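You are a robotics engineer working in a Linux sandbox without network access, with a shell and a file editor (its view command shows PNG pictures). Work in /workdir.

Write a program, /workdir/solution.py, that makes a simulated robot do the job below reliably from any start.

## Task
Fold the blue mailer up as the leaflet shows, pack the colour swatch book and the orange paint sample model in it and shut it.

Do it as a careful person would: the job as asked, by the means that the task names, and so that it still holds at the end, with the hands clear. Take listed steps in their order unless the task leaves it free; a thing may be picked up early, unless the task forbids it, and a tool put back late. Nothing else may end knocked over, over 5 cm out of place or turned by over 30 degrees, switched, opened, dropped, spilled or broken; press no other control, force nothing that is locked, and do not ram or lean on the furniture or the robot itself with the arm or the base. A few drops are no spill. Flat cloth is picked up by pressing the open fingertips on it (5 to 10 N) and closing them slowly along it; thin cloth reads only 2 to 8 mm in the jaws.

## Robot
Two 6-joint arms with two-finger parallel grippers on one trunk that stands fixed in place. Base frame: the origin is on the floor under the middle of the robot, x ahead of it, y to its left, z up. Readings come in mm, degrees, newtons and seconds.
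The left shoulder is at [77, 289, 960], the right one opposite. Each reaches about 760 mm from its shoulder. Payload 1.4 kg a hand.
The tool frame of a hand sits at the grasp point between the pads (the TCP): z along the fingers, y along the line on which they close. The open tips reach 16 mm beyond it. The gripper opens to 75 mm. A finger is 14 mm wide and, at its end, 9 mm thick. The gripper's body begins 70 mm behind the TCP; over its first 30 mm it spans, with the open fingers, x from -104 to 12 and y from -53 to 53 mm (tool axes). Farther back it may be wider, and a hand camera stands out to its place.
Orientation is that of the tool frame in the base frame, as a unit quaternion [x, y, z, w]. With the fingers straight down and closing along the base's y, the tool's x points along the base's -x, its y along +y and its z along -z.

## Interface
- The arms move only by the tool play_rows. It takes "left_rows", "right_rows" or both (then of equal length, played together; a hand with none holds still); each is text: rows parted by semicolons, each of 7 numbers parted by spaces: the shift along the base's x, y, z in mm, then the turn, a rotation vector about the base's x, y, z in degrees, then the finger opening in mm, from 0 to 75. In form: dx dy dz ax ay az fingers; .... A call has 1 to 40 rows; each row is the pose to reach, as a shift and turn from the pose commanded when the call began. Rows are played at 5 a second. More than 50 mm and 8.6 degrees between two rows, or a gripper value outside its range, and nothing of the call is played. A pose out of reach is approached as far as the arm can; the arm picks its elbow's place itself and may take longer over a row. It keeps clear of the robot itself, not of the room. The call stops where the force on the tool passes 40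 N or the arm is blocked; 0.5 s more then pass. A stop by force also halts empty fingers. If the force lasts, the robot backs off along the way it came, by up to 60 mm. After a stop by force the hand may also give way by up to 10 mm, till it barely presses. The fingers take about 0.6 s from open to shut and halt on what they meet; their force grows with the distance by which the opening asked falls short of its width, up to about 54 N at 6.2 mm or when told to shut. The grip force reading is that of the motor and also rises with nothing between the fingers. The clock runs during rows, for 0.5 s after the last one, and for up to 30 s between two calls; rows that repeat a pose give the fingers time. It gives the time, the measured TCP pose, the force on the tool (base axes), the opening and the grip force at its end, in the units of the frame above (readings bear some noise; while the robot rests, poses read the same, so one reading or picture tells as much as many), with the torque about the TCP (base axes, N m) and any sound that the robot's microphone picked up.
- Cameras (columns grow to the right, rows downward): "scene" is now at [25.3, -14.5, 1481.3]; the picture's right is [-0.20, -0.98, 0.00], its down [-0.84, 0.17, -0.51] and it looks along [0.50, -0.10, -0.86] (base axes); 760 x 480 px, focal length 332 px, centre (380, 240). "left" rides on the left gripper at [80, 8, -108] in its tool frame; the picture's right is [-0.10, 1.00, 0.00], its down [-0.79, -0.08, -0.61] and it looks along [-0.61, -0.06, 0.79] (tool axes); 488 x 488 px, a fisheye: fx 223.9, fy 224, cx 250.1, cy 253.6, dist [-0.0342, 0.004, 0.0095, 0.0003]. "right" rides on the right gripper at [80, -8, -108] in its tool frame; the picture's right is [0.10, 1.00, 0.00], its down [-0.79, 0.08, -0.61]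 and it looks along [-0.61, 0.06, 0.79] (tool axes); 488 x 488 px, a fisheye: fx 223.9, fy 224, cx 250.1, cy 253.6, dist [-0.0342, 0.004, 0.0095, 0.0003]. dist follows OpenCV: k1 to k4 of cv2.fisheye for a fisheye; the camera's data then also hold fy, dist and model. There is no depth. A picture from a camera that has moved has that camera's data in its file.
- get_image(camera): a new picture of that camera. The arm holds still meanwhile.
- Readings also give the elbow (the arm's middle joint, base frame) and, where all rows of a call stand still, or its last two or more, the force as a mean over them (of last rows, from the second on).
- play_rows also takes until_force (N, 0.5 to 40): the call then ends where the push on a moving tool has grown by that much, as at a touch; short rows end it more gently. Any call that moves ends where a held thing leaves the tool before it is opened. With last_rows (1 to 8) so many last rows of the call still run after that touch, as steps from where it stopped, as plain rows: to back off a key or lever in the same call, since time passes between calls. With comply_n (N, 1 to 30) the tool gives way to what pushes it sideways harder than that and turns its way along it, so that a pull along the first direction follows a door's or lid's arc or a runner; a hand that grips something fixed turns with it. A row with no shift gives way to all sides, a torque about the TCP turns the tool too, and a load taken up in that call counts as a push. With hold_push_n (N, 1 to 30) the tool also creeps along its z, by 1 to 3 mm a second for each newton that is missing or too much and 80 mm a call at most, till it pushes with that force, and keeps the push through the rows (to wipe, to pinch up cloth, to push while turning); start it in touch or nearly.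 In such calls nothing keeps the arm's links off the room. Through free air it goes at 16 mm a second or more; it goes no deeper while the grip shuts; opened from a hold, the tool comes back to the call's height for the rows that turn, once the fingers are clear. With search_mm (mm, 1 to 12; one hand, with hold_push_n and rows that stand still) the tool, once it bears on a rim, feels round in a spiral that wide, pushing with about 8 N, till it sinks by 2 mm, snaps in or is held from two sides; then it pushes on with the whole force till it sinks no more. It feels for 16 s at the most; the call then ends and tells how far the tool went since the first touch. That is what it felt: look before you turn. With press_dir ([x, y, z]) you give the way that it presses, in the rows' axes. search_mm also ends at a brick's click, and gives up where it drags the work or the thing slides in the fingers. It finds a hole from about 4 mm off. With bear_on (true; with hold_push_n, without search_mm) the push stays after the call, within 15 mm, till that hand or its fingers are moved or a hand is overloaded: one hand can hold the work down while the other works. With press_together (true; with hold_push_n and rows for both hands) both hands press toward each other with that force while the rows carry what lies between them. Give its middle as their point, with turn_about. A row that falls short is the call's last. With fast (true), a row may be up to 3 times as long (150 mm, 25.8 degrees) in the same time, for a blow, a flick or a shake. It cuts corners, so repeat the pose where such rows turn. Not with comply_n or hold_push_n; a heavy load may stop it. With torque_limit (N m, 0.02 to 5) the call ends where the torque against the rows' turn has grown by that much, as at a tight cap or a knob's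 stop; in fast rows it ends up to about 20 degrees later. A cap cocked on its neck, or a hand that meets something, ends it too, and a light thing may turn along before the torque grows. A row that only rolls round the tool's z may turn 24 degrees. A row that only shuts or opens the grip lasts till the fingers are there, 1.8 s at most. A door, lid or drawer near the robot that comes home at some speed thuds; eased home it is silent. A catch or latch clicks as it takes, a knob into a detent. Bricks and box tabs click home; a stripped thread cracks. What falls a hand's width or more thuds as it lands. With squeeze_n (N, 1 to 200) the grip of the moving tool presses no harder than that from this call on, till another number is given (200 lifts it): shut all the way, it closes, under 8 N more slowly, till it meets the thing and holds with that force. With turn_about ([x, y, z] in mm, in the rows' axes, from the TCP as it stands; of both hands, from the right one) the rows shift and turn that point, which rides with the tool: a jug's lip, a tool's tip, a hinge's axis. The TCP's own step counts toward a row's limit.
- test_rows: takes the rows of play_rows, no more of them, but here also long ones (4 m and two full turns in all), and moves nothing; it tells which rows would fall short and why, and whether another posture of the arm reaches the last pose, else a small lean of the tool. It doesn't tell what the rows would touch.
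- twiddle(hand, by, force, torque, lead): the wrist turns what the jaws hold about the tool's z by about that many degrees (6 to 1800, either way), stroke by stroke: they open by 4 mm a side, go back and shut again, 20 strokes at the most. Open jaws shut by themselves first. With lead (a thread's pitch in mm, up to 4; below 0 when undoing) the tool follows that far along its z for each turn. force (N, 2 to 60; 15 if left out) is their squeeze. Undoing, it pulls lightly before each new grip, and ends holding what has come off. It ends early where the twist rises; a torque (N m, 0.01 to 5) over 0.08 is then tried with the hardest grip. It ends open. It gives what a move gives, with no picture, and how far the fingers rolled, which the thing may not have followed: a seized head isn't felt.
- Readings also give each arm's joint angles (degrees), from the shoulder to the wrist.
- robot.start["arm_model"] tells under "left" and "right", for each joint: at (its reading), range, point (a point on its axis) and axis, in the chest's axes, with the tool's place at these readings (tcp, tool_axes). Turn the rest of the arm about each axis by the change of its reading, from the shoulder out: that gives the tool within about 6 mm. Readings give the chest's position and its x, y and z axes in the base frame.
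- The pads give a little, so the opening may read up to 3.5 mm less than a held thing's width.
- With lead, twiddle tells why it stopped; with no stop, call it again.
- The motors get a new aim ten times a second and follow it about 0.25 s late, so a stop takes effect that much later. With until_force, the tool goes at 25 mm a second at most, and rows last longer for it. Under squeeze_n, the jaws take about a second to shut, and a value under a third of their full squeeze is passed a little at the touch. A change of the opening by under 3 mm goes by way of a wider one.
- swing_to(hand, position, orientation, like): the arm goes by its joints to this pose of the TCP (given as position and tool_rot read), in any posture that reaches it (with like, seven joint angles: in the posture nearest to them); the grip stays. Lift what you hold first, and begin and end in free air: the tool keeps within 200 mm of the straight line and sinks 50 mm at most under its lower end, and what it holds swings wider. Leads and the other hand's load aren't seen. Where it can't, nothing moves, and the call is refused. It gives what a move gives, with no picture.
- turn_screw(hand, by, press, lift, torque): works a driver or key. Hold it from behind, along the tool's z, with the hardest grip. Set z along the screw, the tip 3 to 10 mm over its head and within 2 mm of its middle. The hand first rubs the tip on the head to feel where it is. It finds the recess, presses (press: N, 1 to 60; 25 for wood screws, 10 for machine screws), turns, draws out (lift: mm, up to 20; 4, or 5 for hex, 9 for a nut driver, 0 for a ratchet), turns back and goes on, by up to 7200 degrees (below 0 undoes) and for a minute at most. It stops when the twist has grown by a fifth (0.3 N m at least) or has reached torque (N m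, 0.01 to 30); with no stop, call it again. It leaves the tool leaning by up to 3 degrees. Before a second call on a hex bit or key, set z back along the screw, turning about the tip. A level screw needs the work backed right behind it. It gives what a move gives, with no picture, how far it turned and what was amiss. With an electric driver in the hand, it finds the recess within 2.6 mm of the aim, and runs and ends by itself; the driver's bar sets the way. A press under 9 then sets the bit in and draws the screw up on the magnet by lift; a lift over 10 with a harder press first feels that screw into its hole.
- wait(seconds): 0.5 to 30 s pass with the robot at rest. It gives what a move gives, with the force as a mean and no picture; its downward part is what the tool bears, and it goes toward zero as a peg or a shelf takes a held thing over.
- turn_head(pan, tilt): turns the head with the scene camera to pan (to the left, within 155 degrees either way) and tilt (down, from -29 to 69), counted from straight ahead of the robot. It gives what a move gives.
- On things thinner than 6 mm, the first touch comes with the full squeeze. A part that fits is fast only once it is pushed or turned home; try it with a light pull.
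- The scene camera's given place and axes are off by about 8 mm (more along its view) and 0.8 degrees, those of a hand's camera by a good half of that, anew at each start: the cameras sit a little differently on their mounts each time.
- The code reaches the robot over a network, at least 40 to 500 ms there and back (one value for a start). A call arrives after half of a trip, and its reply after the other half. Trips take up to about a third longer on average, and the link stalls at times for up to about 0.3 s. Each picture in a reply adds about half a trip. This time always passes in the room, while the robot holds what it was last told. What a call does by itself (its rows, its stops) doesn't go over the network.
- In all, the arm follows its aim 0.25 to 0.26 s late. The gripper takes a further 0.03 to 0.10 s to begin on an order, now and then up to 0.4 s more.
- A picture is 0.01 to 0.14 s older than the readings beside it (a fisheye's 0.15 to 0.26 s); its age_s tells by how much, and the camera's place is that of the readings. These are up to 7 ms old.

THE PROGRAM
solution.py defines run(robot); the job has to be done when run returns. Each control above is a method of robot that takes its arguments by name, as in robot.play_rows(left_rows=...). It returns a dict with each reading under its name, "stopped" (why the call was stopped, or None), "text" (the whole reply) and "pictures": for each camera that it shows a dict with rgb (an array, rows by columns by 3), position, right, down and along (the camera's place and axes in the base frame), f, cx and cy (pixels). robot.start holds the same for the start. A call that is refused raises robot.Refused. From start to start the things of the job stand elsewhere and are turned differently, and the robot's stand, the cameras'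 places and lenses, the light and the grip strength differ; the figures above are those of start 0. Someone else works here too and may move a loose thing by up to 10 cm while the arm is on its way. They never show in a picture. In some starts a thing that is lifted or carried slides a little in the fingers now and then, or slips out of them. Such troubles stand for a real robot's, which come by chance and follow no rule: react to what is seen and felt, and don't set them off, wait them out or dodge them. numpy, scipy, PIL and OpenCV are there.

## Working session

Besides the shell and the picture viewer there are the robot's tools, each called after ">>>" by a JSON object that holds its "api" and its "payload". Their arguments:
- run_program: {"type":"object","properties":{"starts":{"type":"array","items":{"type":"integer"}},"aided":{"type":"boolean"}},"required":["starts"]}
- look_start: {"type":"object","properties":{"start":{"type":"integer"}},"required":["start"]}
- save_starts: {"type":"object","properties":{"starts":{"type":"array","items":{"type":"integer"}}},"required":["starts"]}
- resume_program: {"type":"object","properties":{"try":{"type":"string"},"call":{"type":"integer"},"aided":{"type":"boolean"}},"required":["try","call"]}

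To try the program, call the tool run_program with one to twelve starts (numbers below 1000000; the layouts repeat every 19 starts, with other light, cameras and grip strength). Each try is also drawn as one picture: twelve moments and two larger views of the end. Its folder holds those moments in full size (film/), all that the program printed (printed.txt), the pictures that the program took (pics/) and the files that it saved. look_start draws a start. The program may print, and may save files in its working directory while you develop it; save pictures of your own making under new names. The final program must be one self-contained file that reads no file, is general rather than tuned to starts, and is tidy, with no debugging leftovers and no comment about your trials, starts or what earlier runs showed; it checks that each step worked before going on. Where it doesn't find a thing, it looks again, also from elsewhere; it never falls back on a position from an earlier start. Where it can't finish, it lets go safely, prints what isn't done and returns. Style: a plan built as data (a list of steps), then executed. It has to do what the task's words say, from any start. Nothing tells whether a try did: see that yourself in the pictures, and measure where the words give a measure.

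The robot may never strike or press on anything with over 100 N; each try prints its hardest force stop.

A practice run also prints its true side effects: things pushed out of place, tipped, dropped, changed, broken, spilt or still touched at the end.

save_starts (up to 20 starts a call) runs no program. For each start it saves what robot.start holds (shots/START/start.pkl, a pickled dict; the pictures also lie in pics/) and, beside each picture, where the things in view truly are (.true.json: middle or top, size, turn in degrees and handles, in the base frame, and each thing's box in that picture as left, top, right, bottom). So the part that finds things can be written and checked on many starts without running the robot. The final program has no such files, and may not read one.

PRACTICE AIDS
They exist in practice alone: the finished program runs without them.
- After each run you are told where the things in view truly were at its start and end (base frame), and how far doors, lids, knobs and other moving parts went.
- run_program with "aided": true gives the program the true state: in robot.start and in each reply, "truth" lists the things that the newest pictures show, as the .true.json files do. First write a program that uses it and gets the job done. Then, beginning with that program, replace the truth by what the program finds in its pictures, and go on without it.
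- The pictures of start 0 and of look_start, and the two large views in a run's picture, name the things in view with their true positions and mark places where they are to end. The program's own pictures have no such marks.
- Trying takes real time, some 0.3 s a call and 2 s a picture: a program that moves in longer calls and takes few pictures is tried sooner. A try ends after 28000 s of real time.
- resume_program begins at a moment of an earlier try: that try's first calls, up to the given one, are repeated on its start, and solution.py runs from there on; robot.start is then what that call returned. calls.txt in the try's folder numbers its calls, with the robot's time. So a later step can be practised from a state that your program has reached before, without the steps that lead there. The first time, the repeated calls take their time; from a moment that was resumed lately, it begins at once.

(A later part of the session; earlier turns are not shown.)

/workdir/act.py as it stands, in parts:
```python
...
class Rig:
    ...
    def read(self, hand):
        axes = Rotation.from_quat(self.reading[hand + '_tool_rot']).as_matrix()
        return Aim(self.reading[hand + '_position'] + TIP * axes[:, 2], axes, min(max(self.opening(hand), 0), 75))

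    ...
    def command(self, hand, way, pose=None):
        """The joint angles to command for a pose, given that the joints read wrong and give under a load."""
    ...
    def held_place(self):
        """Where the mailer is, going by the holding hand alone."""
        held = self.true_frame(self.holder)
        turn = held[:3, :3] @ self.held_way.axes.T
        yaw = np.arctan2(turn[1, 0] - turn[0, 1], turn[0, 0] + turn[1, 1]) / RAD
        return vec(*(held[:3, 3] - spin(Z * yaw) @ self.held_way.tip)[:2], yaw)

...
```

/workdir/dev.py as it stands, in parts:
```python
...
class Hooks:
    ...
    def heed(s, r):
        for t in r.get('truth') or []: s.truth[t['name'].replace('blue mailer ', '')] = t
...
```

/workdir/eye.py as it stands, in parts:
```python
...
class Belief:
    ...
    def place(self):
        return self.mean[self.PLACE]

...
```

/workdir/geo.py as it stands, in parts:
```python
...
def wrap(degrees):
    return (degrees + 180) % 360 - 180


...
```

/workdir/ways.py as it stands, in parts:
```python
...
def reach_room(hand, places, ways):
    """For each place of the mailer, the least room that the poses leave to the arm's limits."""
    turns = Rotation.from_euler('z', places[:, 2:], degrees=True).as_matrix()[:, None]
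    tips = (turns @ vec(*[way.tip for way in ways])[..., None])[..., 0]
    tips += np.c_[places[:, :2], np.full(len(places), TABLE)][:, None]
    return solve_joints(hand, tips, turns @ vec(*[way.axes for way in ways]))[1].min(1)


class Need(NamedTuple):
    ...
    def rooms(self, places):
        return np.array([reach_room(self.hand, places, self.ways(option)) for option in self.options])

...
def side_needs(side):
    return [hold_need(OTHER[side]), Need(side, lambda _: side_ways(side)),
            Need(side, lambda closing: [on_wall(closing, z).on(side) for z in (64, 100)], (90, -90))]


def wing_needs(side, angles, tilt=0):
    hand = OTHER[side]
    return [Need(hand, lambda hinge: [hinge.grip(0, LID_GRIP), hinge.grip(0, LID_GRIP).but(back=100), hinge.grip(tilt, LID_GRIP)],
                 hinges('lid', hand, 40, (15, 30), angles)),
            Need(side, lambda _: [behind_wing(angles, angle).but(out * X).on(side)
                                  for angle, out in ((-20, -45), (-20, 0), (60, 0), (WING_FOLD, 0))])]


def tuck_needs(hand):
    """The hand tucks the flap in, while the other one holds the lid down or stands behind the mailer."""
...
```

```bash
cd /workdir; cat job.py
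```

```text
from ways import *

# ---------------------------------------------------------------- the job

ITEMS = {'book': vec(115, 36, 16), 'model': vec(100, 42, 19)}
PLACES = vec(*itertools.product(range(290, 530, 15), range(-60, 390, 15), range(-180, 180, 10)))


class Job(Rig):
    def __init__(self, robot):
        super().__init__(robot)
        self.hinge = self.radius = self.angle = None
        self.done = set()

    def look(self, camera):
        self.track()
        share = self.belief.fit(self.view(camera))
        self.anchor()
        return share

    def note(self, tag, hand=None):
        pass

    def expect(self, name, angle, spread):
        self.belief.assume(Belief.CREASE[name], angle, spread)

    def crease(self, name):
        return self.belief.angles[name]

    def back_off(self):
        """Lets go and takes both hands away."""
        holder, self.holder = self.holder, None
        for hand in sorted(HANDS, key=lambda hand: hand == holder):
            here = self.where(hand)
            if here.at[2] < 170 or hand == holder:
                gap = 30 if hand == holder else min(75, self.opening(hand) + 14 * (self.opening(hand) > 1))
                self.go(hand, here, here.but(gap=gap), here.but(gap=gap), here.but(15 * Z, 70, gap=gap))
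            self.park(hand)
        self.belief.doubt(Belief.PLACE, vec(10, 10, 5))

    # ------------------------------------------------------------ choosing where to work

    def station(self, needs, angles=None):
        """The free place at which the hands best reach what they have to."""
        here = self.belief.place
        places = np.r_[here[None], self.free_places(PLACES, angles or self.belief.angles)]
        if self.holder:
            needs = [Need(self.holder, lambda _: [self.held_way, self.held_way.but(10 * Z)]), *needs]
        room = np.full(len(places), 99.)
        for need in needs:
            room = np.minimum(room, need.rooms(places).max(0))
            keep = room > min(room.max() - 40, -10)
            places, room = places[keep], room[keep]
        effort = np.hypot(*(places[:, :2] - here[:2]).T) / 50 + abs(wrap(places[:, 2] - here[2])) / 20
        best = (np.minimum(room, 17) - effort - (effort > 0)).argmax()
        self.note('station %s %.0f' % (places[best], room[best]))
        return places[best]

    # ------------------------------------------------------------ holding the mailer by a panel

    def lift_edge(self, hand, hinge, touch):
        """Breaks the crease of a flat panel, so that its edge stays a little off the table."""
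        width, gap = hinge.width, min(75, hinge.width + 14)
        start = straddle(hinge, 9, -2, gap)
        self.travel(hand, start.but(55 * Z))
        self.look(hand)
        if touch:
            self.note('touch %s' % np.round(self.touch_down(hand, start), 1), hand)
        self.go(hand, start.but(6 * Z), steady=touch)
        self.ease(hand, start.but(3 * Z), start.but(2 * Z))
        self.go(hand, start.but(press=2), *[straddle(hinge, 9, -3, gap, 20)] * 2, steady=True, shift=10)
        course = [(7.5, -3, 9), (5.5, -3, 5), (5.5, -3, 4)] + [(5.5, 5.4 * k - 2, 4 - 1.8 * k) for k in range(1, 6)]
        self.go(hand, *[straddle(hinge, inside, lean, width + spare, 20) for inside, lean, spare in course + [(5.5, 38, -5)] * 2],
                steady=True)
        self.note('lift', hand)
        self.go(hand, straddle(hinge, 5.5, 38, width - 5, 8), straddle(hinge, 6, 23, gap, 4), straddle(hinge, 6, 13, gap),
                straddle(hinge, 6, 0, 75).but(45 * Z), turn=5)
        self.expect(hinge.name, 16, 8)
        self.belief.doubt(Belief.PLACE, vec(4, 4, 2))

    def scoop(self, hand, hinge):
        """Pinches a panel whose edge is a little off the table."""
        self.travel(hand, hinge.way(hinge.width + 14, 30, SCOOP, 40, pad=-1))
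        self.look(hand)
        rest = min(self.crease(hinge.name), SCOOP)
        over = np.clip((hinge.width * sin(rest) - 4 - hinge.corner) / sin(SCOOP) + hinge.corner, 6, 24)

        def lower_finger(angle, gap=None):
            gap = over * np.tan((SCOOP - angle) * RAD) + CARD if gap is None else gap
            return hinge.way(hinge.width * cos(angle) - over * cos(SCOOP), hinge.width * sin(angle) - over * sin(SCOOP) - 1,
                             SCOOP, gap, pad=-1)

        start = lower_finger(rest, 40)
        self.go(hand, start.but(26 * hinge.out + 12 * Z))
        self.ease(hand, start.but(24 * hinge.out + 4 * Z), start.but(14 * hinge.out + Z), start)
        self.note('scoop %.0f' % over, hand)
        self.go(hand, lower_finger(rest, lower_finger(rest).gap + 8), *map(lower_finger, np.linspace(rest, SCOOP, 5)),
                *[lower_finger(SCOOP, 0)] * 3, steady=True, shift=15)
        self.grasped(hand, hinge, SCOOP, hinge.width - over)

    def pinch(self, hand, hinge, radius, least=-90):
        """Pinches a panel that stands up."""
        depth = hinge.width - radius
        self.travel(hand, hinge.grip(max(self.crease(hinge.name), least), radius, 44).but(back=depth + 28))
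        self.look(hand)
        angle = max(self.crease(hinge.name), least)
        self.go(hand, hinge.grip(angle, radius, 40).but(back=depth + 10), hinge.grip(angle, radius, 30),
                *[hinge.grip(angle, radius)] * 3)
        self.grasped(hand, hinge, angle, radius)

    def take(self, hand, hinge):
        """Pinches a panel next to the table, flat or raised."""
        for attempt in range(4):
            if self.crease(hinge.name) > 42:
                return self.pinch(hand, hinge, hinge.width - 36, SCOOP)
            if self.crease(hinge.name) > (17 if attempt < 2 else 11):
                return self.scoop(hand, hinge)
            self.lift_edge(hand, hinge, self.crease(hinge.name) < 4)
            self.look(hand)
        raise Trouble(f'the {hinge.name} panel stays flat')

    def grasped(self, hand, hinge, angle, radius):
        self.note('pinch', hand)
        if self.opening(hand) < .8:
            raise Trouble(f'the {hand} hand missed the {hinge.name} panel')
        self.holder, self.hinge, self.radius, self.angle = hand, hinge, radius, angle
        self.held_way = hinge.grip(angle, radius)
        self.anchor()
        self.held_error *= (*hinge.line[:2], 0)  # the pinch draws the card into line with the fingers

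    def hold_front(self, need):
        """Has the front wall held deep by a hand, in a way that suits what is to come."""
        if self.holder == need.hand and self.hinge.name == 'front' and self.radius <= WALL_GRIP + 1 and \
                need._replace(options=[self.hinge]).rooms(self.belief.place[None]).max() > 6:
            return
        if self.holder:
            hand = self.let_go()
            if hand != need.hand:
                self.park(hand)
        self.pinch(need.hand, need.best(self.belief.place), WALL_GRIP, SCOOP)

    def bend(self, angle, press=0, rise=0):
        """Turns the held panel about its crease."""
        way = self.hinge.grip(angle, self.radius)
        self.go(self.holder, *[self.hinge.grip(a, self.radius, 0, min(press, 4)) for a in steps(self.angle, angle, 6)],
                *[way.but(rise * Z, press=press)] * 2)
        self.angle, self.held_way = angle, way
        self.expect(self.hinge.name, angle, 3)

    def carry(self, place, height=4):
        self.track()
        start = self.belief.place
        route = vec(*(place[:2] - start[:2]), wrap(place[2] - start[2]))
        if abs(route).max() < 4:
            return
        poses = [place_frame(start + share * route, self.belief.mean[Belief.HEIGHT])
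                 for share in np.linspace(0, 1, int(max(np.hypot(*route[:2]) / 20, abs(route[2]) / 6)) + 2)]
        self.play(self.holder, [self.aim(self.holder, self.held_way.but(height * Z), pose) for pose in poses] +
                  [self.aim(self.holder, self.held_way, poses[-1])] * 2)
        self.track()
        self.belief.doubt(Belief.PLACE, vec(4, 4, 2))

    def let_go(self, angle=None):
        hand, hinge, radius, angle = self.holder, self.hinge, self.radius, angle or self.angle
        self.bend(angle)
        self.track()
        self.holder = None
        self.go(hand, *[hinge.grip(angle, radius, gap) for gap in (8, 22, 30, 30)],
                hinge.grip(angle, radius, 30).but(back=hinge.width - radius + 24))
        self.expect(hinge.name, angle, 8)
        self.belief.doubt(Belief.PLACE, vec(3, 3, 1.5))
        return hand

    def settle(self, needs, angles=None):
        """Brings the mailer to where these needs are met; the first one is that of the hand on the front wall."""
        if not self.holder:
            hand = max(HANDS, key=lambda h: hold_need(h).rooms(self.belief.place[None]).max() + 8 * (h == needs[0].hand))
            self.hold_front(hold_need(hand))
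        self.carry(self.station(needs, angles))
        self.hold_front(needs[0])
        needs = [needs[0]._replace(options=[self.hinge]), *needs[1:]]
        if min(need.rooms(self.belief.place[None]).max() for need in needs) < 8:
            self.carry(self.station(needs, angles))

    # ------------------------------------------------------------ the folds

    def fold_front(self):
        hand = max(HANDS, key=lambda h: front_need(h).rooms(self.belief.place[None]).max())
        self.take(hand, front_need(hand).best(self.belief.place))
        self.bend(85)
        self.carry(self.station([Need(hand, lambda _: [self.hinge.grip(a, self.radius) for a in (70, 110, FRONT_FOLD)])]))
        self.bend(FRONT_FOLD, 1)
        self.wait(8)
        self.note('over', hand)
        self.bend(80)

    def fold_back(self, hand=LEFT):
        """Raises the back wall with one hand, while the other one keeps the base down."""
        side = OTHER[hand]
        self.settle(back_needs(hand), {'front': 80})
        hinge = self.hinge
        self.travel(side, beside_lid(165).but(40 * Z).on(side))
        self.look(side)
        self.bend(76, rise=115)
        self.ease(side, *[beside_lid(out).but(up * Z).on(side) for out, up in ((160, 10), (140, 3), (100, 2), (60, 2))])
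        self.let_go(WALL_LOW)
        self.note('on finger', side)
        self.go(hand, presser(hinge).but(back=85), presser(hinge).but(back=25))
        self.go(hand, presser(hinge, 4), presser(hinge, HOLD), presser(hinge, HOLD), shift=12)
        self.note('press', hand)
        for start, angle in ((10, 45), (45, 88)):
            self.ease(side, *[under_lid(a).on(side) for a in steps(start, angle, 10)])
            self.note('back %d' % angle, side)
        self.go(side, *[under_lid(a).on(side) for a in steps(88, 45, 9)])
        self.go(hand, presser(hinge, 3), presser(hinge).but(back=85))
        self.expect('back', 50, 8)
        self.pinch(hand, hinge, WALL_GRIP, SCOOP)
        self.bend(60, HOLD)
        self.ease(side, *[under_lid(a).on(side) for a in steps(45, BACK_FOLD, 10)])
        self.wait(8)
        self.note('back held', side)
        self.ease(side, *[under_lid(BACK_FOLD - less).on(side) for less in (10, 22)], keep=.6)
        self.go(side, *[under_lid(a).on(side) for a in steps(BACK_FOLD - 22, 55, 10)], under_lid(55).but(-95 * X).on(side))
        self.expect('back', 78, 8)
        self.bend(80)
        self.look(side)

    def fold_ear(self, side, end):
        def pose(angle, out=0, up=0):
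            return behind_ear(end, self.crease(end), angle).but(vec(-out, 0, up)).on(side)

        self.settle(side_needs(side))
        self.bend(88, HOLD)
        self.travel(side, pose(-15, 45, 20))
        self.look(side)
        start = max(self.crease(f'{side} {end} ear') - 25, -15)
        self.go(side, pose(start, 25), pose(start))
        self.ease(side, *map(pose, steps(start + 5, EAR_FOLD, 16)))
        self.wait(7)
        self.note('ear held', side)
        self.ease(side, pose(EAR_FOLD - 25), pose(EAR_FOLD - 55), keep=.5)
        self.go(side, *map(pose, steps(EAR_FOLD - 55, 45, 15)), pose(45, 25, 10), pose(45, 50, 30))
        self.expect(f'{side} {end} ear', 80, 10)
        self.look(side)

    def fold_side(self, side):
        def beside(x, z):
            return at_side(x, z, 48, forward=0).on(side)

        self.settle(side_needs(side))
        self.travel(side, beside(-240, 35))
        self.look(side)
        self.bend(WALL_LOW, rise=48)
        self.go(side, beside(-235, 10), beside(-192, 10), beside(-192, 40))
        self.bend(WALL_LOW - 4, HOLD)
        self.ease(side, *[under_side(a).on(side) for a in steps(25, 65, 11)])
        self.note('side 65', side)
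        self.bend(88, HOLD)
        self.ease(side, *[under_side(a).on(side) for a in steps(65, 90, 13)])
        self.note('side 90', side)
        self.ease(side, *[rolling(a).on(side) for a in steps(0, 90, 16)])
        for name, angle, spread in (('outer', 88, 4), ('top', 80, 12), ('inner', 10, 8)):
            self.expect(f'{side} {name}', angle, spread)
        self.look(side)
        self.note('roll 90', side)
        for start, angle in ((85, 135), (135, 160), (160, 178)):
            self.ease(side, *[rolling(a).on(side) for a in steps(start, angle, 13)])
            self.note(f'roll {angle}', side)
        self.go(side, *[at_side(-85, 19, 0, gap).on(side) for gap in (8, 0, 0, 0)])
        self.note('squeeze', side)
        self.go(side, *[at_side(-85, z, 0, 30).on(side) for z in (19, 19, 19, 90)])
        for name, angle in (('outer', 90), ('top', 80), ('inner', 100)):
            self.expect(f'{side} {name}', angle, 6)
        self.note('let go', side)
        closing = side_needs(side)[2].best(self.belief.place)
        self.travel(side, on_wall(closing, 100).on(side))
        self.look(side)
        self.ease(side, *[on_wall(closing, z).on(side) for z in (80, 71)])
        for press in (5, 16):
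            self.go(side, *[on_wall(closing, 65, press).on(side)] * 3, steady=True)
            self.note('press %d' % press, side)
        self.go(side, on_wall(closing, 65, 3).on(side), on_wall(closing, 110).on(side))

    def pack(self, name):
        size, (middle, yaw) = ITEMS[name], self.find_item(name)
        rest = vec(0, -3, CARD / 2 + 4 + (ITEMS['book'][2] if name == 'model' else 0))
        options = list(itertools.product((-30, -15, 0, 15, 30), (1, -1)))
        world = place_frame(np.zeros(3), 0)

        def room(hand, option, turn):
            pick = item_grip(option, middle + (4 - size[2] / 2 - TABLE) * Z, yaw + turn)
            return min(reach_room(hand, np.zeros((1, 3)), [pick, pick.but(90 * Z)])[0], 20 - abs(option[0]) / 5), \
                Need(hand, lambda _: [item_grip(option, rest + up * Z, 0) for up in (0, 90)])

        choices = [(hand, option, turn) for hand in HANDS for option in options for turn in (0, 180) if room(hand, option, turn)[0] > 5]

        def merit(choice):
            first, need = room(*choice)
            return min(first, need.rooms(self.belief.place[None]).max())

        hand, option, turn = max(choices, key=merit)
        if self.holder:
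            self.park(OTHER[self.holder])
            if merit((hand, option, turn)) < 8:
                self.carry(self.station([room(hand, option, turn)[1]]))
            self.park(self.let_go(90))
        self.travel(hand, item_grip(option, middle + 70 * Z, yaw + turn, 75), world)
        middle, seen = self.find_item(name, hand)
        pick = item_grip(option, middle + (4 - size[2] / 2) * Z, seen + 180 * round((yaw + turn - seen) / 180), 70)
        self.play(hand, [self.aim(hand, way, world) for way in (pick.but(25 * Z), pick, pick)], shift=20)
        self.play(hand, [self.aim(hand, pick.but(gap=0), world)] * 4, squeeze_n=20)
        self.play(hand, [self.aim(hand, pick.but(90 * Z, gap=0), world)])
        self.note('picked', hand)
        self.travel(hand, item_grip(option, rest + 85 * Z, 0))
        self.look(hand)
        self.ease(hand, item_grip(option, rest + 70 * Z, 0))
        self.go(hand, item_grip(option, rest + 2 * Z, 0), item_grip(option, rest + 2 * Z, 0), steady=True, shift=20)
        self.note('set', hand)
        self.go(hand, *[item_grip(option, rest + up * Z, 0, size[1] + 10) for up in (2, 2, 2, 100)], steady=True, squeeze_n=200)
        self.park(hand)

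    def lid_needs(self):
        return wing_needs(LEFT, {'back': 88}, 62) + wing_needs(RIGHT, {'back': 88}) + tuck_needs(RIGHT)

    def fold_wing(self, side):
        def pose(angle, out=0):
            return behind_wing(self.belief.angles, angle).but(-out * X).on(side)

        hand = OTHER[side]
        if self.holder:
            self.park(self.let_go())
        self.look('scene')
        self.pinch(hand, wing_needs(side, self.belief.angles, 62 * (side == LEFT))[0].best(self.belief.place), LID_GRIP)
        self.carry(self.station([wing_needs(side, self.belief.angles, 62 * (side == LEFT))[0]._replace(options=[self.hinge])] + self.lid_needs()))
        self.bend(0, 6)
        self.travel(side, pose(-20, 45))
        self.look(side)
        start = max(self.crease(f'{side} wing') - 30, -20)
        self.go(side, pose(start, 25), pose(start))
        self.ease(side, *map(pose, steps(start + 5, WING_FOLD, 16)))
        self.wait(7)
        self.note('wing held', side)
        self.ease(side, pose(WING_FOLD - 25), pose(WING_FOLD - 55), keep=.5)
        self.go(side, *map(pose, steps(WING_FOLD - 55, 55, 15)), pose(55, 60))
        self.expect(f'{side} wing', 92, 10)
        self.look(side)

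    def fold_flap(self, hand=RIGHT):
        other = OTHER[hand]
        self.park(other)
        self.bend(62, 5)
        self.wait(4)
        self.note('lid 62', hand)
        self.let_go(40)
        self.park(hand)
        back, lid = self.crease('back'), self.crease('lid')
        self.travel(other, on_lid(back, lid - 10).but(back=45).on(other))
        self.look(other)
        back, lid = self.crease('back'), self.crease('lid')
        self.note('lid rest', other)
        self.go(other, on_lid(back, lid - 10).on(other))
        self.ease(other, *[on_lid(back, a).on(other) for a in steps(lid, 88, 10)])
        self.go(other, *[on_lid(back, 88).but(press=10).on(other)] * 2)
        self.expect('lid', 88, 4)
        self.note('lid down', other)
        self.travel(hand, on_flap(back, 88, -10, across=30).but(back=40).on(hand))
        self.look(hand)
        self.ease(hand, *[on_flap(back, np.interp(a, [40, 78], [88, 81]), a, across=30).on(hand) for a in steps(-15, 78, 13)])
        self.wait(5)
        self.note('flap held', hand)
        self.go(hand, on_flap(back, 84, 55, across=30).on(hand), on_flap(back, 88, 30, across=30).but(-45 * Y, 30).on(hand))
        self.go(other, *[on_lid(back, a).on(other) for a in steps(88, 40, 12)], on_lid(back, 40).but(back=50).on(other))
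        self.expect('lid', 53, 10)
        self.expect('flap', 46, 10)
        self.belief.doubt(Belief.PLACE, vec(5, 5, 3))
        self.look(other)

    def tuck(self, hand=RIGHT, most=116):
        other = OTHER[hand]
        option = tuck_needs(hand)[0].best(self.belief.place)
        self.travel(other, backstop(option).but(12 * Y, 80).on(other))
        self.look(other)
        self.go(other, backstop(option).but(12 * Y + 12 * Z).on(other))
        self.ease(other, backstop(option).but(5 * Y + 5 * Z).on(other), backstop(option).but(3 * Z).on(other))
        self.go(other, *[backstop(option, 12).on(other)] * 3, steady=True)
        self.note('backstop', other)
        back, lid, flap = (self.crease(name) for name in ('back', 'lid', 'flap'))
        self.travel(hand, on_flap(back, lid, flap - 15).but(back=30).on(hand))
        self.look(hand)
        back, lid, flap = (self.crease(name) for name in ('back', 'lid', 'flap'))
        self.go(hand, on_flap(back, lid, flap - 8).on(hand))
        for a in steps(flap - 5, most, 11):
            self.ease(hand, on_flap(np.interp(a, [flap, 90], [back, 90]), np.interp(a, [flap, 90], [lid, 50]), a).on(hand))
            self.note('tuck %.0f' % a, hand)
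        for a in (55, 59, 63):
            self.ease(hand, on_flap(90, a, 114, 37).on(hand))
            self.note('down %.0f' % a, hand)
        self.go(hand, on_flap(90, 63, 100, 30).on(hand), on_flap(90, 63, 80, 10).but(25 * Z).on(hand))
        self.note('in', hand)
        self.go(other, backstop(option, 2).on(other), backstop(option).but(10 * Y, 100).on(other))
        self.park(other)
        self.expect('lid', 62, 10)
        self.expect('flap', 105, 12)
        self.look('scene')

    def shut(self, hand=RIGHT):
        back, lid = self.crease('back'), self.crease('lid')
        self.travel(hand, on_lid(back, lid - 5, 80, 0).but(back=30).on(hand))
        self.look(hand)
        self.ease(hand, *[on_lid(90, a, 80, 0).on(hand) for a in steps(lid - 5, 90, 7)])
        self.go(hand, *[on_lid(90, 91, 80, 0).but(press=8).on(hand)] * 2)
        self.note('shut', hand)
        self.wait(15)
        self.go(hand, on_lid(90, 90, 80, 0).on(hand), on_lid(90, 60, 80, 0).but(back=40).on(hand))
        self.park(hand)
        self.expect('lid', 85, 8)
        self.expect('flap', 88, 10)
        self.look('scene')
```

```bash
cd /workdir; cat dev.py dry.py solution.py plan1.py mont.py; cat lg; nproc; free -g
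```

```text
"""development hooks: truth, logging, dry runs"""
import os, re, sys, pickle, contextlib, traceback, json
from job import *
np.set_printoptions(precision=1, suppress=True, linewidth=200)
TRUE = {'front': 'front wall', 'back': 'back wall', 'lid': 'lid', 'flap': 'tuck flap'}
SHORT = {'front': 'F', 'back': 'B', 'lid': 'lid', 'flap': 'fl'}
for s in HANDS:
    for a, b, c in (('front ear', 'front ear', 'fe'), ('back ear', 'back ear', 'be'), ('outer', 'outer wall', 'o'), ('top', 'wall top', 't'), ('inner', 'inner wall', 'i'), ('wing', 'lid wing', 'w')):
        TRUE[f'{s} {a}'] = f'{s} {b}'; SHORT[f'{s} {a}'] = s[0] + c
LAY={0:((473,72,-33),(483,-290),(714,-79),238),1:((414,288,150),(344,-154),(650,-18),212),2:((333,200,-67),(428,-204),(657,-66),209),3:((411,312,-73),(467,-37),(689,52),234),4:((452,178,-66),(565,-257),(734,-140),292),5:((428,197,-106),(488,-260),(702,-92),234),6:((481,114,-77),(439,-228),(740,8),330),7:((377,293,-120),(530,-124),(724,-44),228),8:((421,258,-178),(321,-143),(689,-2),202),9:((462,254,-53),(515,-42),(730,40),234),10:((439,159,-115),(492,-192),(702,-120),244),11:((512,85,43),(438,-191),(756,-76),273),12:((490,245,-73),(508,-141),(766,65),340),13:((310,294,-123),(444,-134),(666,17),190),14:((427,276,-70),(468,-93),(724,100),292),15:((366,271,-47),(305,0),(586,8),177),16:((379,108,-80),(571,-200),(695,-162),292),17:((429,126,138),(391,-288),(650,-120),190),18:((461,132,-63),(504,-222),(740,-56),324)}
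def ints(v): return ' '.join('%.0f' % x for x in v)
class Hooks:
    oracle = True
    def __init__(s, robot):
        s.dry = getattr(robot, 'dry', False) is True; s.truth = {}; s.log = []; s.n = 0; s.looks = []
        s.heed(robot.start); super().__init__(robot)
        if s.oracle and s.truth: s.tell()
    def heed(s, r):
        for t in r.get('truth') or []: s.truth[t['name'].replace('blue mailer ', '')] = t
    def call(s, control, **k):
        r = super().call(control, **k); s.n += 1; s.heed(r)
        s.log.append((control, k, {a: b for a, b in r.items() if a != 'pictures'}))
        for l in r.get('text', '').split('\n'):
            if re.search('click|sound|heard|thud|crack', l): print(s.n, 'SOUND', l[:100])
        if r.get('stopped'): print(s.n, 'STOP', r['stopped'][:75])
        return r
    def true_state(s):
        m = s.truth['blue mailer']; return vec(*m['centre'][:2], m['yaw']), {k: s.truth[v]['now'] for k, v in TRUE.items() if v in s.truth}
    def tell(s):
        p, a = s.true_state(); b = s.belief; b.assume(Belief.PLACE, p, vec(.4, .4, .35)); b.assume(Belief.HEIGHT, 741.25, .1)
        for k, v in a.items(): b.assume(Belief.CREASE[k], v, .6)
    def look(s, camera):
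        s.track()
        if s.dry: s.n += 1; s.robot.r['t'] += 2; return 1
        v = s.view(camera); b = s.belief
        s.looks.append(dict(n=s.n, cam=camera, pic=s.last_pic, mean=b.mean.copy(), cov=b.cov.copy(), mount=dict(b.mount), nominal=b.nominal, truth=dict(s.truth), reading={k: x for k, x in s.reading.items() if k not in ('pictures', 'truth', 'text')}))
        s.tell(); old = s.where(camera).at if camera in HANDS else 0; sh = b.fit(v)
        if sh < .8 or camera in HANDS and abs(s.where(camera).at - old).max() > 3: print(s.n, 'look', camera, '%.2f' % sh, (s.where(camera).at - old) if camera in HANDS else '')
        s.anchor(); return sh
    def view(s, camera):
        get = s.robot.get_image
        class R:
            def __getattr__(_, n): return getattr(real, n)
            def get_image(_, **k): r = get(**k); s.last_pic = r['pictures'][camera]; return r
        real = s.robot; s.robot = R()
        try: return super().view(camera)
        finally: s.robot = real
    def free_places(s, P, ang):
        _, tr, lf, ed = LAY[start_number() % 19]; T = panel_frames(ang)
        pts = lambda names: np.concatenate([into(T[n], np.c_[PANELS[n].outline, 0 * PANELS[n].outline[:, 0]]) for n in names])
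        Rm = Rotation.from_euler('z', P[:, 2:], degrees=True).as_matrix()[:, None, :2, :2]; W = lambda p: (Rm @ p[None, :, :2, None])[..., 0] + P[:, None, :2]
        a = pts(PANELS); low = W(a[a[:, 2] < 30]); b = W(pts(['base'])); a = W(a)
        return P[(a[..., 0].max(1) < lf[0] - 10) & (a[..., 0].min(1) > 165) & (b[..., 0].min(1) > ed + 15) & (abs(low - tr).max(2).min(1) > 100)]
    def find_item(s, name, hand=None):
        if hand and not s.dry: s.look(hand)
        t = s.truth[{'book': 'colour swatch book', 'model': 'orange paint sample model'}[name]]; return vec(*t['centre']), t['yaw']
    said = {}
    def note(s, tag, hand=None):
        if s.dry: return print(' ', tag) if tag.startswith('station') and os.environ.get('V') else None
        out = f'{s.n} {tag}'
        if hand:
            f = s.belief.pose[:3, :3].T @ s.reading.get(hand + '_mean force', s.reading[hand + '_force'])
            out += f' {hand[0]}[{ints(s.where(hand).at)}] F[{ints(f)}] op{s.opening(hand):.0f}'
        if 'blue mailer' in s.truth:
            p, a = s.true_state(); d = s.belief.pose[:2, :2].T @ (p[:2] - s.belief.place[:2]); m = s.truth['blue mailer']
            out += f' err[{ints(d)} y{wrap(p[2] - s.belief.place[2]):.0f}]' + (f' z{m["centre"][2] - 741:.0f} t{m["tilt"]}' if m['tilt'] or m['centre'][2] > 743 else '')
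            ch = {k: v for k, v in a.items() if abs(v - s.said.get(k, 0)) > 2.5 or tag.isupper() and abs(v) > 2.5}; s.said = {**s.said, **ch}
            out += ' | ' + ' '.join(f'{SHORT[k]}={v:.0f}' for k, v in ch.items())
        print(out)
    def save(s):
        pickle.dump(s.log, open('log.pkl', 'wb')); pickle.dump(s.looks, open('looks.pkl', 'wb'))
def start_number(): return int(os.environ.get('ST') or re.findall(r'start(\d+)', os.getcwd())[-1])
def main(robot, cls, fs):
    j = type('Dev', (Hooks, cls), {})(robot); f = fs[start_number()] if isinstance(fs, dict) else fs
    if j.dry: return f(j)
    with open('log.txt', 'w', buffering=1) as o, contextlib.redirect_stdout(o):
        try: f(j)
        except BaseException as e:
            print('FAILED', repr(e)[:200], [f'{t.name}:{t.lineno}' for t in traceback.extract_tb(e.__traceback__)[1:]])
            try: j.note('END'); j.view('scene')
            except BaseException: pass
        finally: print('t', j.reading['t']); j.save()
"""offline kinematic dry run: python3 dry.py START..."""
import sys,os,pickle,json,traceback
from geo import *
import solution
class Fake:
    dry=True
    class Refused(Exception): pass
    def __init__(s,st):
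        S=pickle.load(open(f'shots/{st%19}/start.pkl','rb')); T={}
        for c in ['scene','left','right']:
            for t in json.load(open(f'shots/{st%19}/pics/000_{c}.true.json'))['things']: T[t['name']]=t
        s.start=dict(S,truth=list(T.values())); s.r=dict(S); s.n=0; s.bad={}
    def set(s,h,p,R,g):
        q,m=solve_joints(h,p+16*R[:,2],R); w=[t.name+':%d'%t.lineno for t in traceback.extract_stack() if t.filename.endswith(('job.py','ways.py','solution.py'))][-1]
        if m<3 and m<s.bad.get(w,[9])[0]: s.bad[w]=(round(float(m)),h,np.round(q))
        s.r[h+'_position']=list(p); s.r[h+'_tool_rot']=Rotation.from_matrix(R).as_quat(); s.r[h+'_opening']=max(g,2)
    def play_rows(s,**k):
        s.n+=1
        for h in HANDS:
            if h+'_rows' in k:
                p,R=np.array(s.r[h+'_position']),Rotation.from_quat(s.r[h+'_tool_rot']).as_matrix(); rows=[np.array(r.split(),float) for r in k[h+'_rows'].split(';')]; last=np.zeros(7)
                for v in rows:
                    assert np.linalg.norm(v[:3]-last[:3])<=50 and np.linalg.norm(rotvec(spin(v[3:6])@spin(last[3:6]).T))<=8.6,(v,last); last=v
                    s.set(h,p+v[:3],spin(v[3:6])@R,v[6])
        s.r['t']+=len(rows)*.2+.8; return dict(s.r)
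    def wait(s,seconds): s.r['t']+=seconds; return dict(s.r)
    def __getattr__(s,n): return lambda **k:dict(s.r)
for st in sys.argv[1:]:
    os.environ['ST']=st; f=Fake(int(st))
    try: solution.run(f)
    except Exception as e: print('FAILED',repr(e),[f'{t.name}:{t.lineno}' for t in traceback.extract_tb(e.__traceback__)[2:]])
    for k,v in list(f.bad.items())[:8]: print('  ',k,*v)
    print(st,'dry',f.n,'calls',round(f.r['t']),'s')
import sys; sys.path.insert(0,'/workdir')
from dev import *
def survey(j):
    j.look('scene'); j.travel(RIGHT,Way(vec(400,0,860),leaning(221,15,131),75),np.eye(4)); j.look(RIGHT); j.park(RIGHT)
PLAN=[('front',Job.fold_front,(),{'front':(60,120)}),('back',Job.fold_back,(),{'back':(62,100)})]
for s in (RIGHT,LEFT):
    PLAN+=[(f'{s} {e} ear',Job.fold_ear,(s,e),{f'{s} {e} ear':(62,100)}) for e in ('front','back')]+[(s+' side',Job.fold_side,(s,),{s+' outer':(80,100),s+' inner':(75,125)})]
PLAN+=[('book',Job.pack,('book',),{}),('model',Job.pack,('model',),{})]+[(s+' wing',Job.fold_wing,(s,),{s+' wing':(75,115)}) for s in (RIGHT,LEFT)]
PLAN+=[('flap',Job.fold_flap,(),{}),('tuck',Job.tuck,(),{'flap':(85,130)}),('shut',Job.shut,(),{})]
def whole(j):
    survey(j)
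    for name,f,args,want in PLAN:
        for k in range(2):
            try: f(j,*args)
            except Trouble as e:
                if j.dry: raise
                print('TROUBLE',name,str(e)[:60],[f'{t.name}:{t.lineno}' for t in traceback.extract_tb(e.__traceback__)[1:3]]); j.view('scene'); j.back_off(); j.look('scene'); j.note('AFTER')
                if not want: continue
            if j.dry: break
            j.view('scene'); a=j.true_state()[1]; j.note(name.upper() if name in('left side','shut') else '== '+name)
            if all(lo<=a[n]<=hi for n,(lo,hi) in want.items()): break
        else: raise Trouble('gave up '+name)
    j.wait(10); j.note('END')
def run(robot): main(robot,Job,whole)
from dev import *
import time
LAY={0:((473,72,-33),(483,-290),(714,-79),238),1:((414,288,150),(344,-154),(650,-18),212),2:((333,200,-67),(428,-204),(657,-66),209),3:((411,312,-73),(467,-37),(689,52),234),4:((452,178,-66),(565,-257),(734,-140),292),5:((428,197,-106),(488,-260),(702,-92),234),6:((481,114,-77),(439,-228),(740,8),330),7:((377,293,-120),(530,-124),(724,-44),228),8:((421,258,-178),(321,-143),(689,-2),202),9:((462,254,-53),(515,-42),(730,40),234),10:((439,159,-115),(492,-192),(702,-120),244),11:((512,85,43),(438,-191),(756,-76),273),12:((490,245,-73),(508,-141),(766,65),340),13:((310,294,-123),(444,-134),(666,17),190),14:((427,276,-70),(468,-93),(724,100),292),15:((366,271,-47),(305,0),(586,8),177),16:((379,108,-80),(571,-200),(695,-162),292),17:((429,126,138),(391,-288),(650,-120),190),18:((461,132,-63),(504,-222),(740,-56),324)}
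P=vec(*itertools.product(range(260,560,15),range(-100,400,15),range(-170,0,10)))
def pts(ang,names=PANELS):
    T=panel_frames(ang); return np.concatenate([into(T[n],np.c_[PANELS[n].outline,0*PANELS[n].outline[:,0]]) for n in names])
def W(p): return (Rotation.from_euler('z',P[:,2:],degrees=True).as_matrix()[:,None,:2,:2]@p[None,:,:2,None])[...,0]+P[:,None,:2]
def free(k,ang,flat):
    _,tr,lf,ed=LAY[k]; a=W(pts(ang)); b=W(pts(ang,['base'])); c=W(np.r_[pts(ang,flat),lattice([(-88,88),(-52,52),(0,0)],30)])
    return (a[...,0].max(1)<lf[0]-15)&(a[...,0].min(1)>165)&(b[...,0].min(1)>ed+10)&(abs(c-tr).max(2).min(1)>100)
if __name__=='__main__':
    t=time.time(); H=front_hinges(LEFT,(-30,-15,0,15,30))
    over=best_option(LEFT,P,H,lambda h:[h.grip(a,43) for a in (47,90,120,WALL_FOLD)])
    H2={h:front_hinges(h) for h in HANDS}
    back={h:np.minimum(best_option(h,P,H2[h],lambda h:hold_ways(h)+[h.grip(72,25).but(115*Z),presser(h)])[0],reach_room(OTHER[h],P,[w.on(OTHER[h]) for w in [under_lid(0,165),under_lid(0,108)]+[under_lid(a) for a in (20,45,90,132)]])) for h in HANDS}
    side={h:np.minimum(best_option(OTHER[h],P,H2[OTHER[h]][2:],hold_ways)[0],reach_room(h,P,side_ways(h))) for h in HANDS}
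    print(time.time()-t)
    def b(r,ok): r=np.where(ok,r,-99); i=r.argmax(); return '%3.0f(%s)'%(r[i],ints(P[i]))
    for k in LAY:
        f1=free(k,{'front':70},[n for n in PANELS if 'front' not in n]); f2=free(k,{'front':70},['base']); f3=free(k,{'front':70,'back':65},['base'])
        print(k,'over',b(over[0],f1),'backL',b(back[LEFT],f1),b(back[LEFT],f2),'backR',b(back[RIGHT],f1),'sideR',b(side[RIGHT],f3),'sideL',b(side[LEFT],f3))
import sys,glob,cv2,numpy as np,os
# usage: mont.py run cols scale pattern...
run=sorted(glob.glob('/workdir/runs/*'))[-1] if sys.argv[1]=='-' else glob.glob('/workdir/runs/'+sys.argv[1]+'*')[0]
cols=int(sys.argv[2]); sc=float(sys.argv[3]); fs=[]
crop=os.environ.get('CROP')
for p in sys.argv[4:]: fs+=sorted(glob.glob(run+'/'+(p if '/' in p else 'pics/'+p)+'.png'))
ims=[]
for f in fs:
    im=cv2.imread(f); im=(255*np.clip(im/np.percentile(im,97),0,1)**.75).astype(np.uint8)
    if crop and im.shape[1]!=488: a=list(map(int,crop.split(','))); im=im[a[1]:a[3],a[0]:a[2]]; im=cv2.resize(im,None,fx=488/im.shape[0],fy=488/im.shape[0],interpolation=cv2.INTER_CUBIC)
    im=cv2.resize(im,None,fx=sc,fy=sc,interpolation=cv2.INTER_CUBIC if sc>1 else cv2.INTER_AREA); cv2.putText(im,os.path.basename(f)[:-4],(4,16),0,.55,(0,255,255),2); ims.append(im)
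H=max(i.shape[0] for i in ims);W=max(i.shape[1] for i in ims); rows=-(-len(ims)//cols)
o=np.zeros((rows*H,cols*W,3),np.uint8)
for k,i in enumerate(ims): o[k//cols*H:k//cols*H+i.shape[0],k%cols*W:k%cols*W+i.shape[1]]=i
cv2.imwrite('/workdir/v/m.png',o); print(run,len(fs),o.shape)
#!/bin/bash
# lg N [from] : logs of the last N runs
for r in $(ls -d /workdir/runs/* | tail -${1:-1}); do echo $r; cut -c1-190 $r/log.txt | sed 's/want \[[^]]*\]//; s/  */ /g' | tail -n +${2:-1}; done; date +%H:%M
2
               total        used        free      shared  buff/cache   available
Mem:               3           0           3           0           0           3
Swap:              0           0           0
```

View /workdir/start0/pics/000_scene.png

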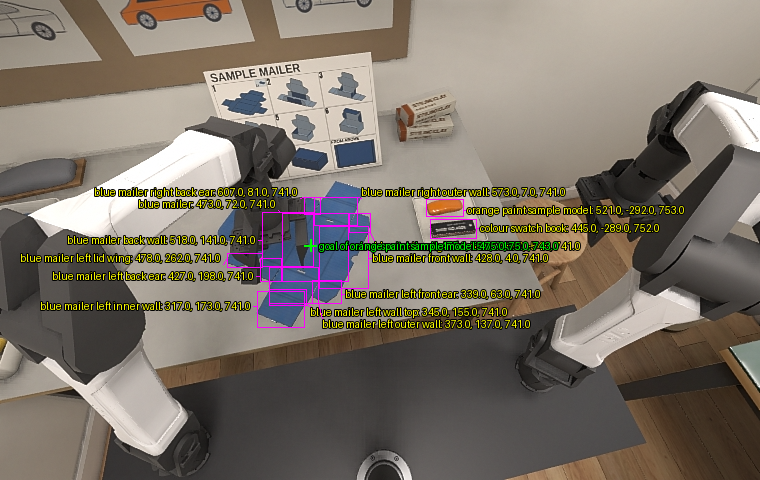

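```bash
cd /workdir; time V=1 python3 dry.py 4; tail -60 runs/025*/log.txt | cut -c1-170
```

```text
  station [455. 180. -20.] 18
  station [ 440.  180. -110.] 23
  station [425. 150. -90.] 17
  station [425. 150. -90.] 17
  station [425. 150. -90.] 17
  station [425. 120. -90.] 17
  station [425.  75. -90.] 21
  station [425.  30. -90.] 21
  station [395.  30. -80.] 1
FAILED Trouble("a pose is out of the right arm's reach") ['main:75', 'whole:14', 'fold_wing:336', 'travel:165', 'command:94']
   fold_side:261 2 left [ 51.  27. 111.  26. 108.  47.]
   fold_side:267 1 left [ 50.  31. 116.  17. 108.  46.]
   fold_side:269 1 left [ 50.  31. 117.  16. 108.  45.]
   fold_side:271 1 left [ 50.  31. 117.  16. 108.  45.]
   fold_side:276 -1 left [ 50.  10. 127.  27. 108.  46.]
   pinch:107 -1 left [ 26.  41.  80.  56.  58. 119.]
   carry:158 -1 left [ 26.  40.  80.  57.  58. 119.]
   bend:145 3 left [ 11.  40.  85.  58.  63. 115.]
4 dry 238 calls 517 s
22 STOP stopped in row 2 (left hand): the force on the tool passed its limit at 48 
stopped in row 2 (left hand): the force on the tool passed its limit at 48 N (the readings are from after the stop); the commanded pose is now the measured one
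28 touch [-1.3 -1.6] l[-54 -81 1] F[-1 0 11] op75 err[-0 -0 y0] | 
32 press l[-54 -83 -1] F[-0 3 21] op74 err[-0 -0 y0] | 
33 lift l[-55 -71 22] F[-2 -4 21] op56 err[0 -1 y0] | F=60
40 scoop 24 l[-54 -75 23] F[-3 -1 1] op41 err[-1 1 y-0] | F=27
41 pinch l[-52 -72 28] F[0 -0 1] op3 err[0 10 y-0] | F=43
45 over l[-53 -21 30] F[-0 1 4] op3 err[1 4 y1] | F=140 lfe=-7 rfe=-7
51 FRONT err[0 0 y0] | F=69 lfe=-1 rfe=-1
54 pinch l[-54 -59 23] F[-0 -1 0] op2 err[-0 1 y0] | 
56 look right 0.96 [-1.3  2.4  5.4]
57 raised l[-55 -62 131] F[-0 -2 -2] op2 err[0 -8 y0] z90 t20 | F=53
61 on finger r[113 166 6] F[3 -2 2] op0 err[-2 2 y1] z7 t7 | F=76
65 press l[-8 4 5] F[-3 -4 19] op0 err[-9 -2 y2] | B=4 rw=8
70 back 45 r[64 140 68] F[-2 3 -1] op0 err[-10 1 y5] | B=0 rw=35
75 back 88 r[71 67 109] F[-0 4 -1] op0 err[-10 1 y5] | 
80 pinch l[-54 -56 23] F[0 -0 0] op2 err[-0 2 y0] | 
86 back 95 r[70 52 112] F[-1 3 -1] op0 err[1 3 y-0] | F=61
91 back 132 r[70 -16 88] F[-0 1 0] op0 err[1 3 y-0] | 
93 back held r[69 -21 88] F[-0 1 -0] op0 err[0 0 y-0] | 
97 back rest r[156 137 69] F[0 1 -0] op0 err[1 1 y-0] | F=69
99 BACK err[0 -0 y-0] | F=70 rw=35
108 front ear 60 r[109 -25 23] F[1 -3 0] op0 err[1 2 y-0] | F=88 rfe=58
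113 front ear 130 r[67 -16 24] F[2 1 1] op0 err[1 2 y-0] | rfe=127
117 ear rest r[166 -28 51] F[0 2 -1] op0 err[1 2 y-0] | rfe=75
125 back ear 60 r[107 69 30] F[0 2 -1] op0 err[2 1 y-0] | 
130 back ear 130 r[64 69 32] F[-1 5 -2] op0 err[2 1 y-0] | 
134 ear rest r[166 69 49] F[-0 -0 -1] op0 err[1 2 y-0] | 
139 under r[199 -8 41] F[-0 2 -1] op0 err[-4 -4 y0] z35 t7 | F=58 ro=9 rt=4 ri=4
144 side 60 r[146 -13 86] F[1 2 -1] op0 err[1 1 y-1] | F=88 ro=22 rt=60 ri=11
147 side 90 r[93 -10 108] F[2 -2 -0] op0 err[1 1 y-1] | ro=6 rt=33 ri=-0
154 roll 90 r[67 -10 63] F[0 -1 -0] op48 err[1 1 y-1] | 
158 roll 135 r[73 -10 34] F[0 1 1] op37 err[1 1 y-1] | 
160 roll 160 r[81 -11 20] F[-0 -0 -1] op22 err[1 2 y-1] | 
162 roll 178 r[85 -10 17] F[-1 -0 -1] op10 err[1 2 y-1] | 
163 squeeze r[79 -11 18] F[0 -1 0] op2 err[3 2 y-1] | rfe=91
164 let go r[84 -11 86] F[1 -1 -1] op30 err[3 2 y-1] | rfe=75
165 look scene 0.79 
167 look right 0.97 [ 4.7  3.2 -5.8]
171 press4 r[90 -13 53] F[1 -1 1] op0 err[2 1 y-1] | 
172 press10 r[90 -14 50] F[1 -0 5] op0 err[2 1 y-1] | 
173 press18 r[90 -17 47] F[-0 1 12] op0 err[2 1 y-1] | 
174 off r[88 -3 97] F[1 -2 -1] op0 err[2 1 y-1] | rfe=63
179 ONE err[0 0 y0] | F=83 rfe=63 ro=5 rt=33 rw=35
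181 look right 0.90 [4.  3.7 0. ]
182 pinch r[57 -52 27] F[1 -0 1] op2 err[-1 2 y1] | rfe=31
192 front ear 60 l[-108 -27 23] F[-1 -2 0] op0 err[-6 2 y1] | F=87 lfe=66
197 front ear 130 l[-66 -17 24] F[-1 0 -1] op0 err[-6 1 y1] | lfe=137
201 ear rest l[-164 -30 47] F[1 -0 -1] op0 err[-6 1 y1] | lfe=81
209 back ear 60 l[-106 70 35] F[-0 5 -2] op0 err[-5 2 y1] | 
214 back ear 130 l[-64 69 31] F[0 2 -1] op0 err[-5 1 y1] | 
218 ear rest l[-163 68 45] F[0 -1 -2] op0 err[-5 1 y1] | 
223 under l[-198 -8 39] F[0 -0 -2] op0 err[5 -5 y1] z31 t5 | F=61 lo=10 lt=5 li=5
228 side 60 l[-143 -12 85] F[-2 2 -1] op0 err[-6 -0 y1] | F=88 lfe=86 lo=59
231 side 90 l[-93 -12 104] F[-3 -2 -1] op0 err[-6 -0 y1] | lfe=90 lo=90
238 roll 90 l[-66 -7 68] F[-0 -1 4] op48 err[-6 1 y1] | lt=82 li=10
242 STOP stopped in row 2 (left hand): the force on the tool passed its limit at 45 
FAILED Trouble('stopped in row 2 (left hand): the force on the tool passed its limit at 45 N (the readings are from after the stop); the commanded pose is now the measure
242 END err[-6 0 y1] | F=88 lfe=89 lo=88 lt=90 li=5 rfe=30 ro=4 rt=32 rw=34
t 390.8
real	0m18.452s
user	0m17.740s
sys	0m0.863s
```

```bash
cd /workdir; sed -i "s/self.note('station %s %.0f' % (places\[best\], room\[best\]))/self.note('station %s %.0f from %s' % (places[best], room[best], here))/" job.py; V=1 python3 dry.py 4 | head -12; python3 - <<'E'
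import pickle
S=pickle.load(open('/workdir/shots/4/start.pkl','rb')); print(S['chest position'],S['left_position'],S['right_position'])
E
```

```text
  station [455. 180. -20.] 18 from [452. 178. -66.]
  station [ 440.  180. -110.] 23 from [455. 180. -20.]
  station [425. 150. -90.] 17 from [ 409.6  197.3 -109.8]
  station [425. 150. -90.] 17 from [401.1 171.1 -90.3]
  station [425. 150. -90.] 17 from [401.1 171.1 -90.3]
  station [425. 120. -90.] 17 from [358.5 189.5 -89.3]
  station [425.  75. -90.] 21 from [388.7  70.9 -90.9]
  station [425.  30. -90.] 21 from [388.3  30.7 -90.9]
  station [395.  30. -80.] 1 from [333.5 -58.9 -91.8]
FAILED Trouble("a pose is out of the right arm's reach") ['main:75', 'whole:14', 'fold_wing:336', 'travel:165', 'command:94']
   fold_side:261 2 left [ 51.  27. 111.  26. 108.  47.]
   fold_side:267 1 left [ 50.  31. 116.  17. 108.  46.]
[0.1, 0.2, 960.1] [359.3, 161.6, 953.2] [328.8, -521.3, 953.1]
```

```bash
cd /workdir; python3 - <<'E'
import re
s=open('dev.py').read()
s=s.replace("    def heed(s, r):","    def command(s, hand, way, pose=None): return super().command(hand, way._replace(press=0) if s.dry else way, pose)\n    def heed(s, r):")
open('dev.py','w').write(s)
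s=open('job.py').read()
s=s.replace("""        start = self.belief.place
        route = vec(*(place[:2] - start[:2]), wrap(place[2] - start[2]))
""","""        start, route = self.held_place(), place - self.belief.place
        route[2] = wrap(route[2])
""")
open('job.py','w').write(s)
E
cat > st2.py <<'E'
from dev import *
P=vec(*itertools.product(range(290,530,15),range(-100,300,15),range(-140,-30,10)))
def show(name,needs):
    R=[n.rooms(P) for n in needs]; r=np.min([x.max(0) for x in R],0); i=r.argmax()
    good=P[r>8]
    print(name,'%.0f'%r[i],P[i],[(int(x[:,i].argmax()),round(x[:,i].max())) for x in R],'n>8:',len(good),good.min(0) if len(good) else '',good.max(0) if len(good) else '')
A={'back':88}
show('wingR',wing_needs(RIGHT,A)); show('wingL',wing_needs(LEFT,A)); show('wingL62',wing_needs(LEFT,A,62)); show('both',wing_needs(RIGHT,A)+wing_needs(LEFT,A)); show('tuckR',tuck_needs(RIGHT)); show('tuckL',tuck_needs(LEFT))
show('sideR',side_needs(RIGHT)); show('sideL',side_needs(LEFT)); show('sides',side_needs(LEFT)+side_needs(RIGHT))
p=vec(425,30,-90)[None]
for n in wing_needs(RIGHT,A)+wing_needs(LEFT,A,62)+tuck_needs(RIGHT): 
    for o in n.options: print(n.hand,getattr(o,'slant',o),getattr(o,'flip',''),[ '%.0f'%reach_room(n.hand,p,[w])[0] for w in n.ways(o)])
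E
python3 st2.py
```

```text
wingR 27 [335.   5. -80.] [(3, 27), (0, 27)] n>8: 376 [ 290. -100. -110.] [440. 215. -70.]
wingL 27 [ 335.  -10. -100.] [(2, 27), (0, 28)] n>8: 308 [ 290. -100. -110.] [440. 170. -70.]
wingL62 11 [425. -25. -90.] [(3, 11), (0, 23)] n>8: 34 [365. -85. -90.] [440.  65. -80.]
both 20 [320.   5. -90.] [(3, 21), (0, 21), (2, 21), (0, 20)] n>8: 214 [ 290. -100. -110.] [440. 155. -70.]
tuckR 22 [455.  50. -80.] [(4, 24), (0, 38), (0, 22)] n>8: 226 [ 365. -100.  -90.] [485. 170. -40.]
tuckL 22 [ 455.  -55. -100.] [(4, 25), (0, 38), (0, 22)] n>8: 225 [ 365. -100. -140.] [485. 200. -90.]
sideR 28 [ 500.  -10. -110.] [(1, 28), (0, 28), (0, 33)] n>8: 309 [ 395. -100. -130.] [515. 185. -80.]
sideL 28 [500. -10. -70.] [(1, 30), (0, 28), (0, 29)] n>8: 341 [ 395. -100. -100.] [515. 215. -50.]
sides 21 [425. -70. -90.] [(1, 25), (0, 21), (0, 37), (2, 26), (0, 21), (0, 57)] n>8: 82 [ 395. -100.  -90.] [455. 170. -90.]
left -15 1 ['9', '-3', '9']
left -15 -1 ['11', '-38', '11']
left -30 1 ['13', '11', '13']
left -30 -1 ['23', '2', '23']
right None  ['23', '24', '45', '27']
right 15 1 ['-20', '-74', '18']
right 15 -1 ['2', '-8', '5']
right 30 1 ['15', '-1', '17']
right 30 -1 ['4', '11', '11']
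left None  ['19', '22', '41', '33']
left (10, 1)  ['12', '7']
left (10, -1)  ['1', '2']
left (20, 1)  ['19', '19']
left (20, -1)  ['2', '5']
left (30, 1)  ['25', '26']
left (30, -1)  ['1', '7']
left None  ['35', '45']
right None  ['11', '16', '16', '18', '42', '47']
```

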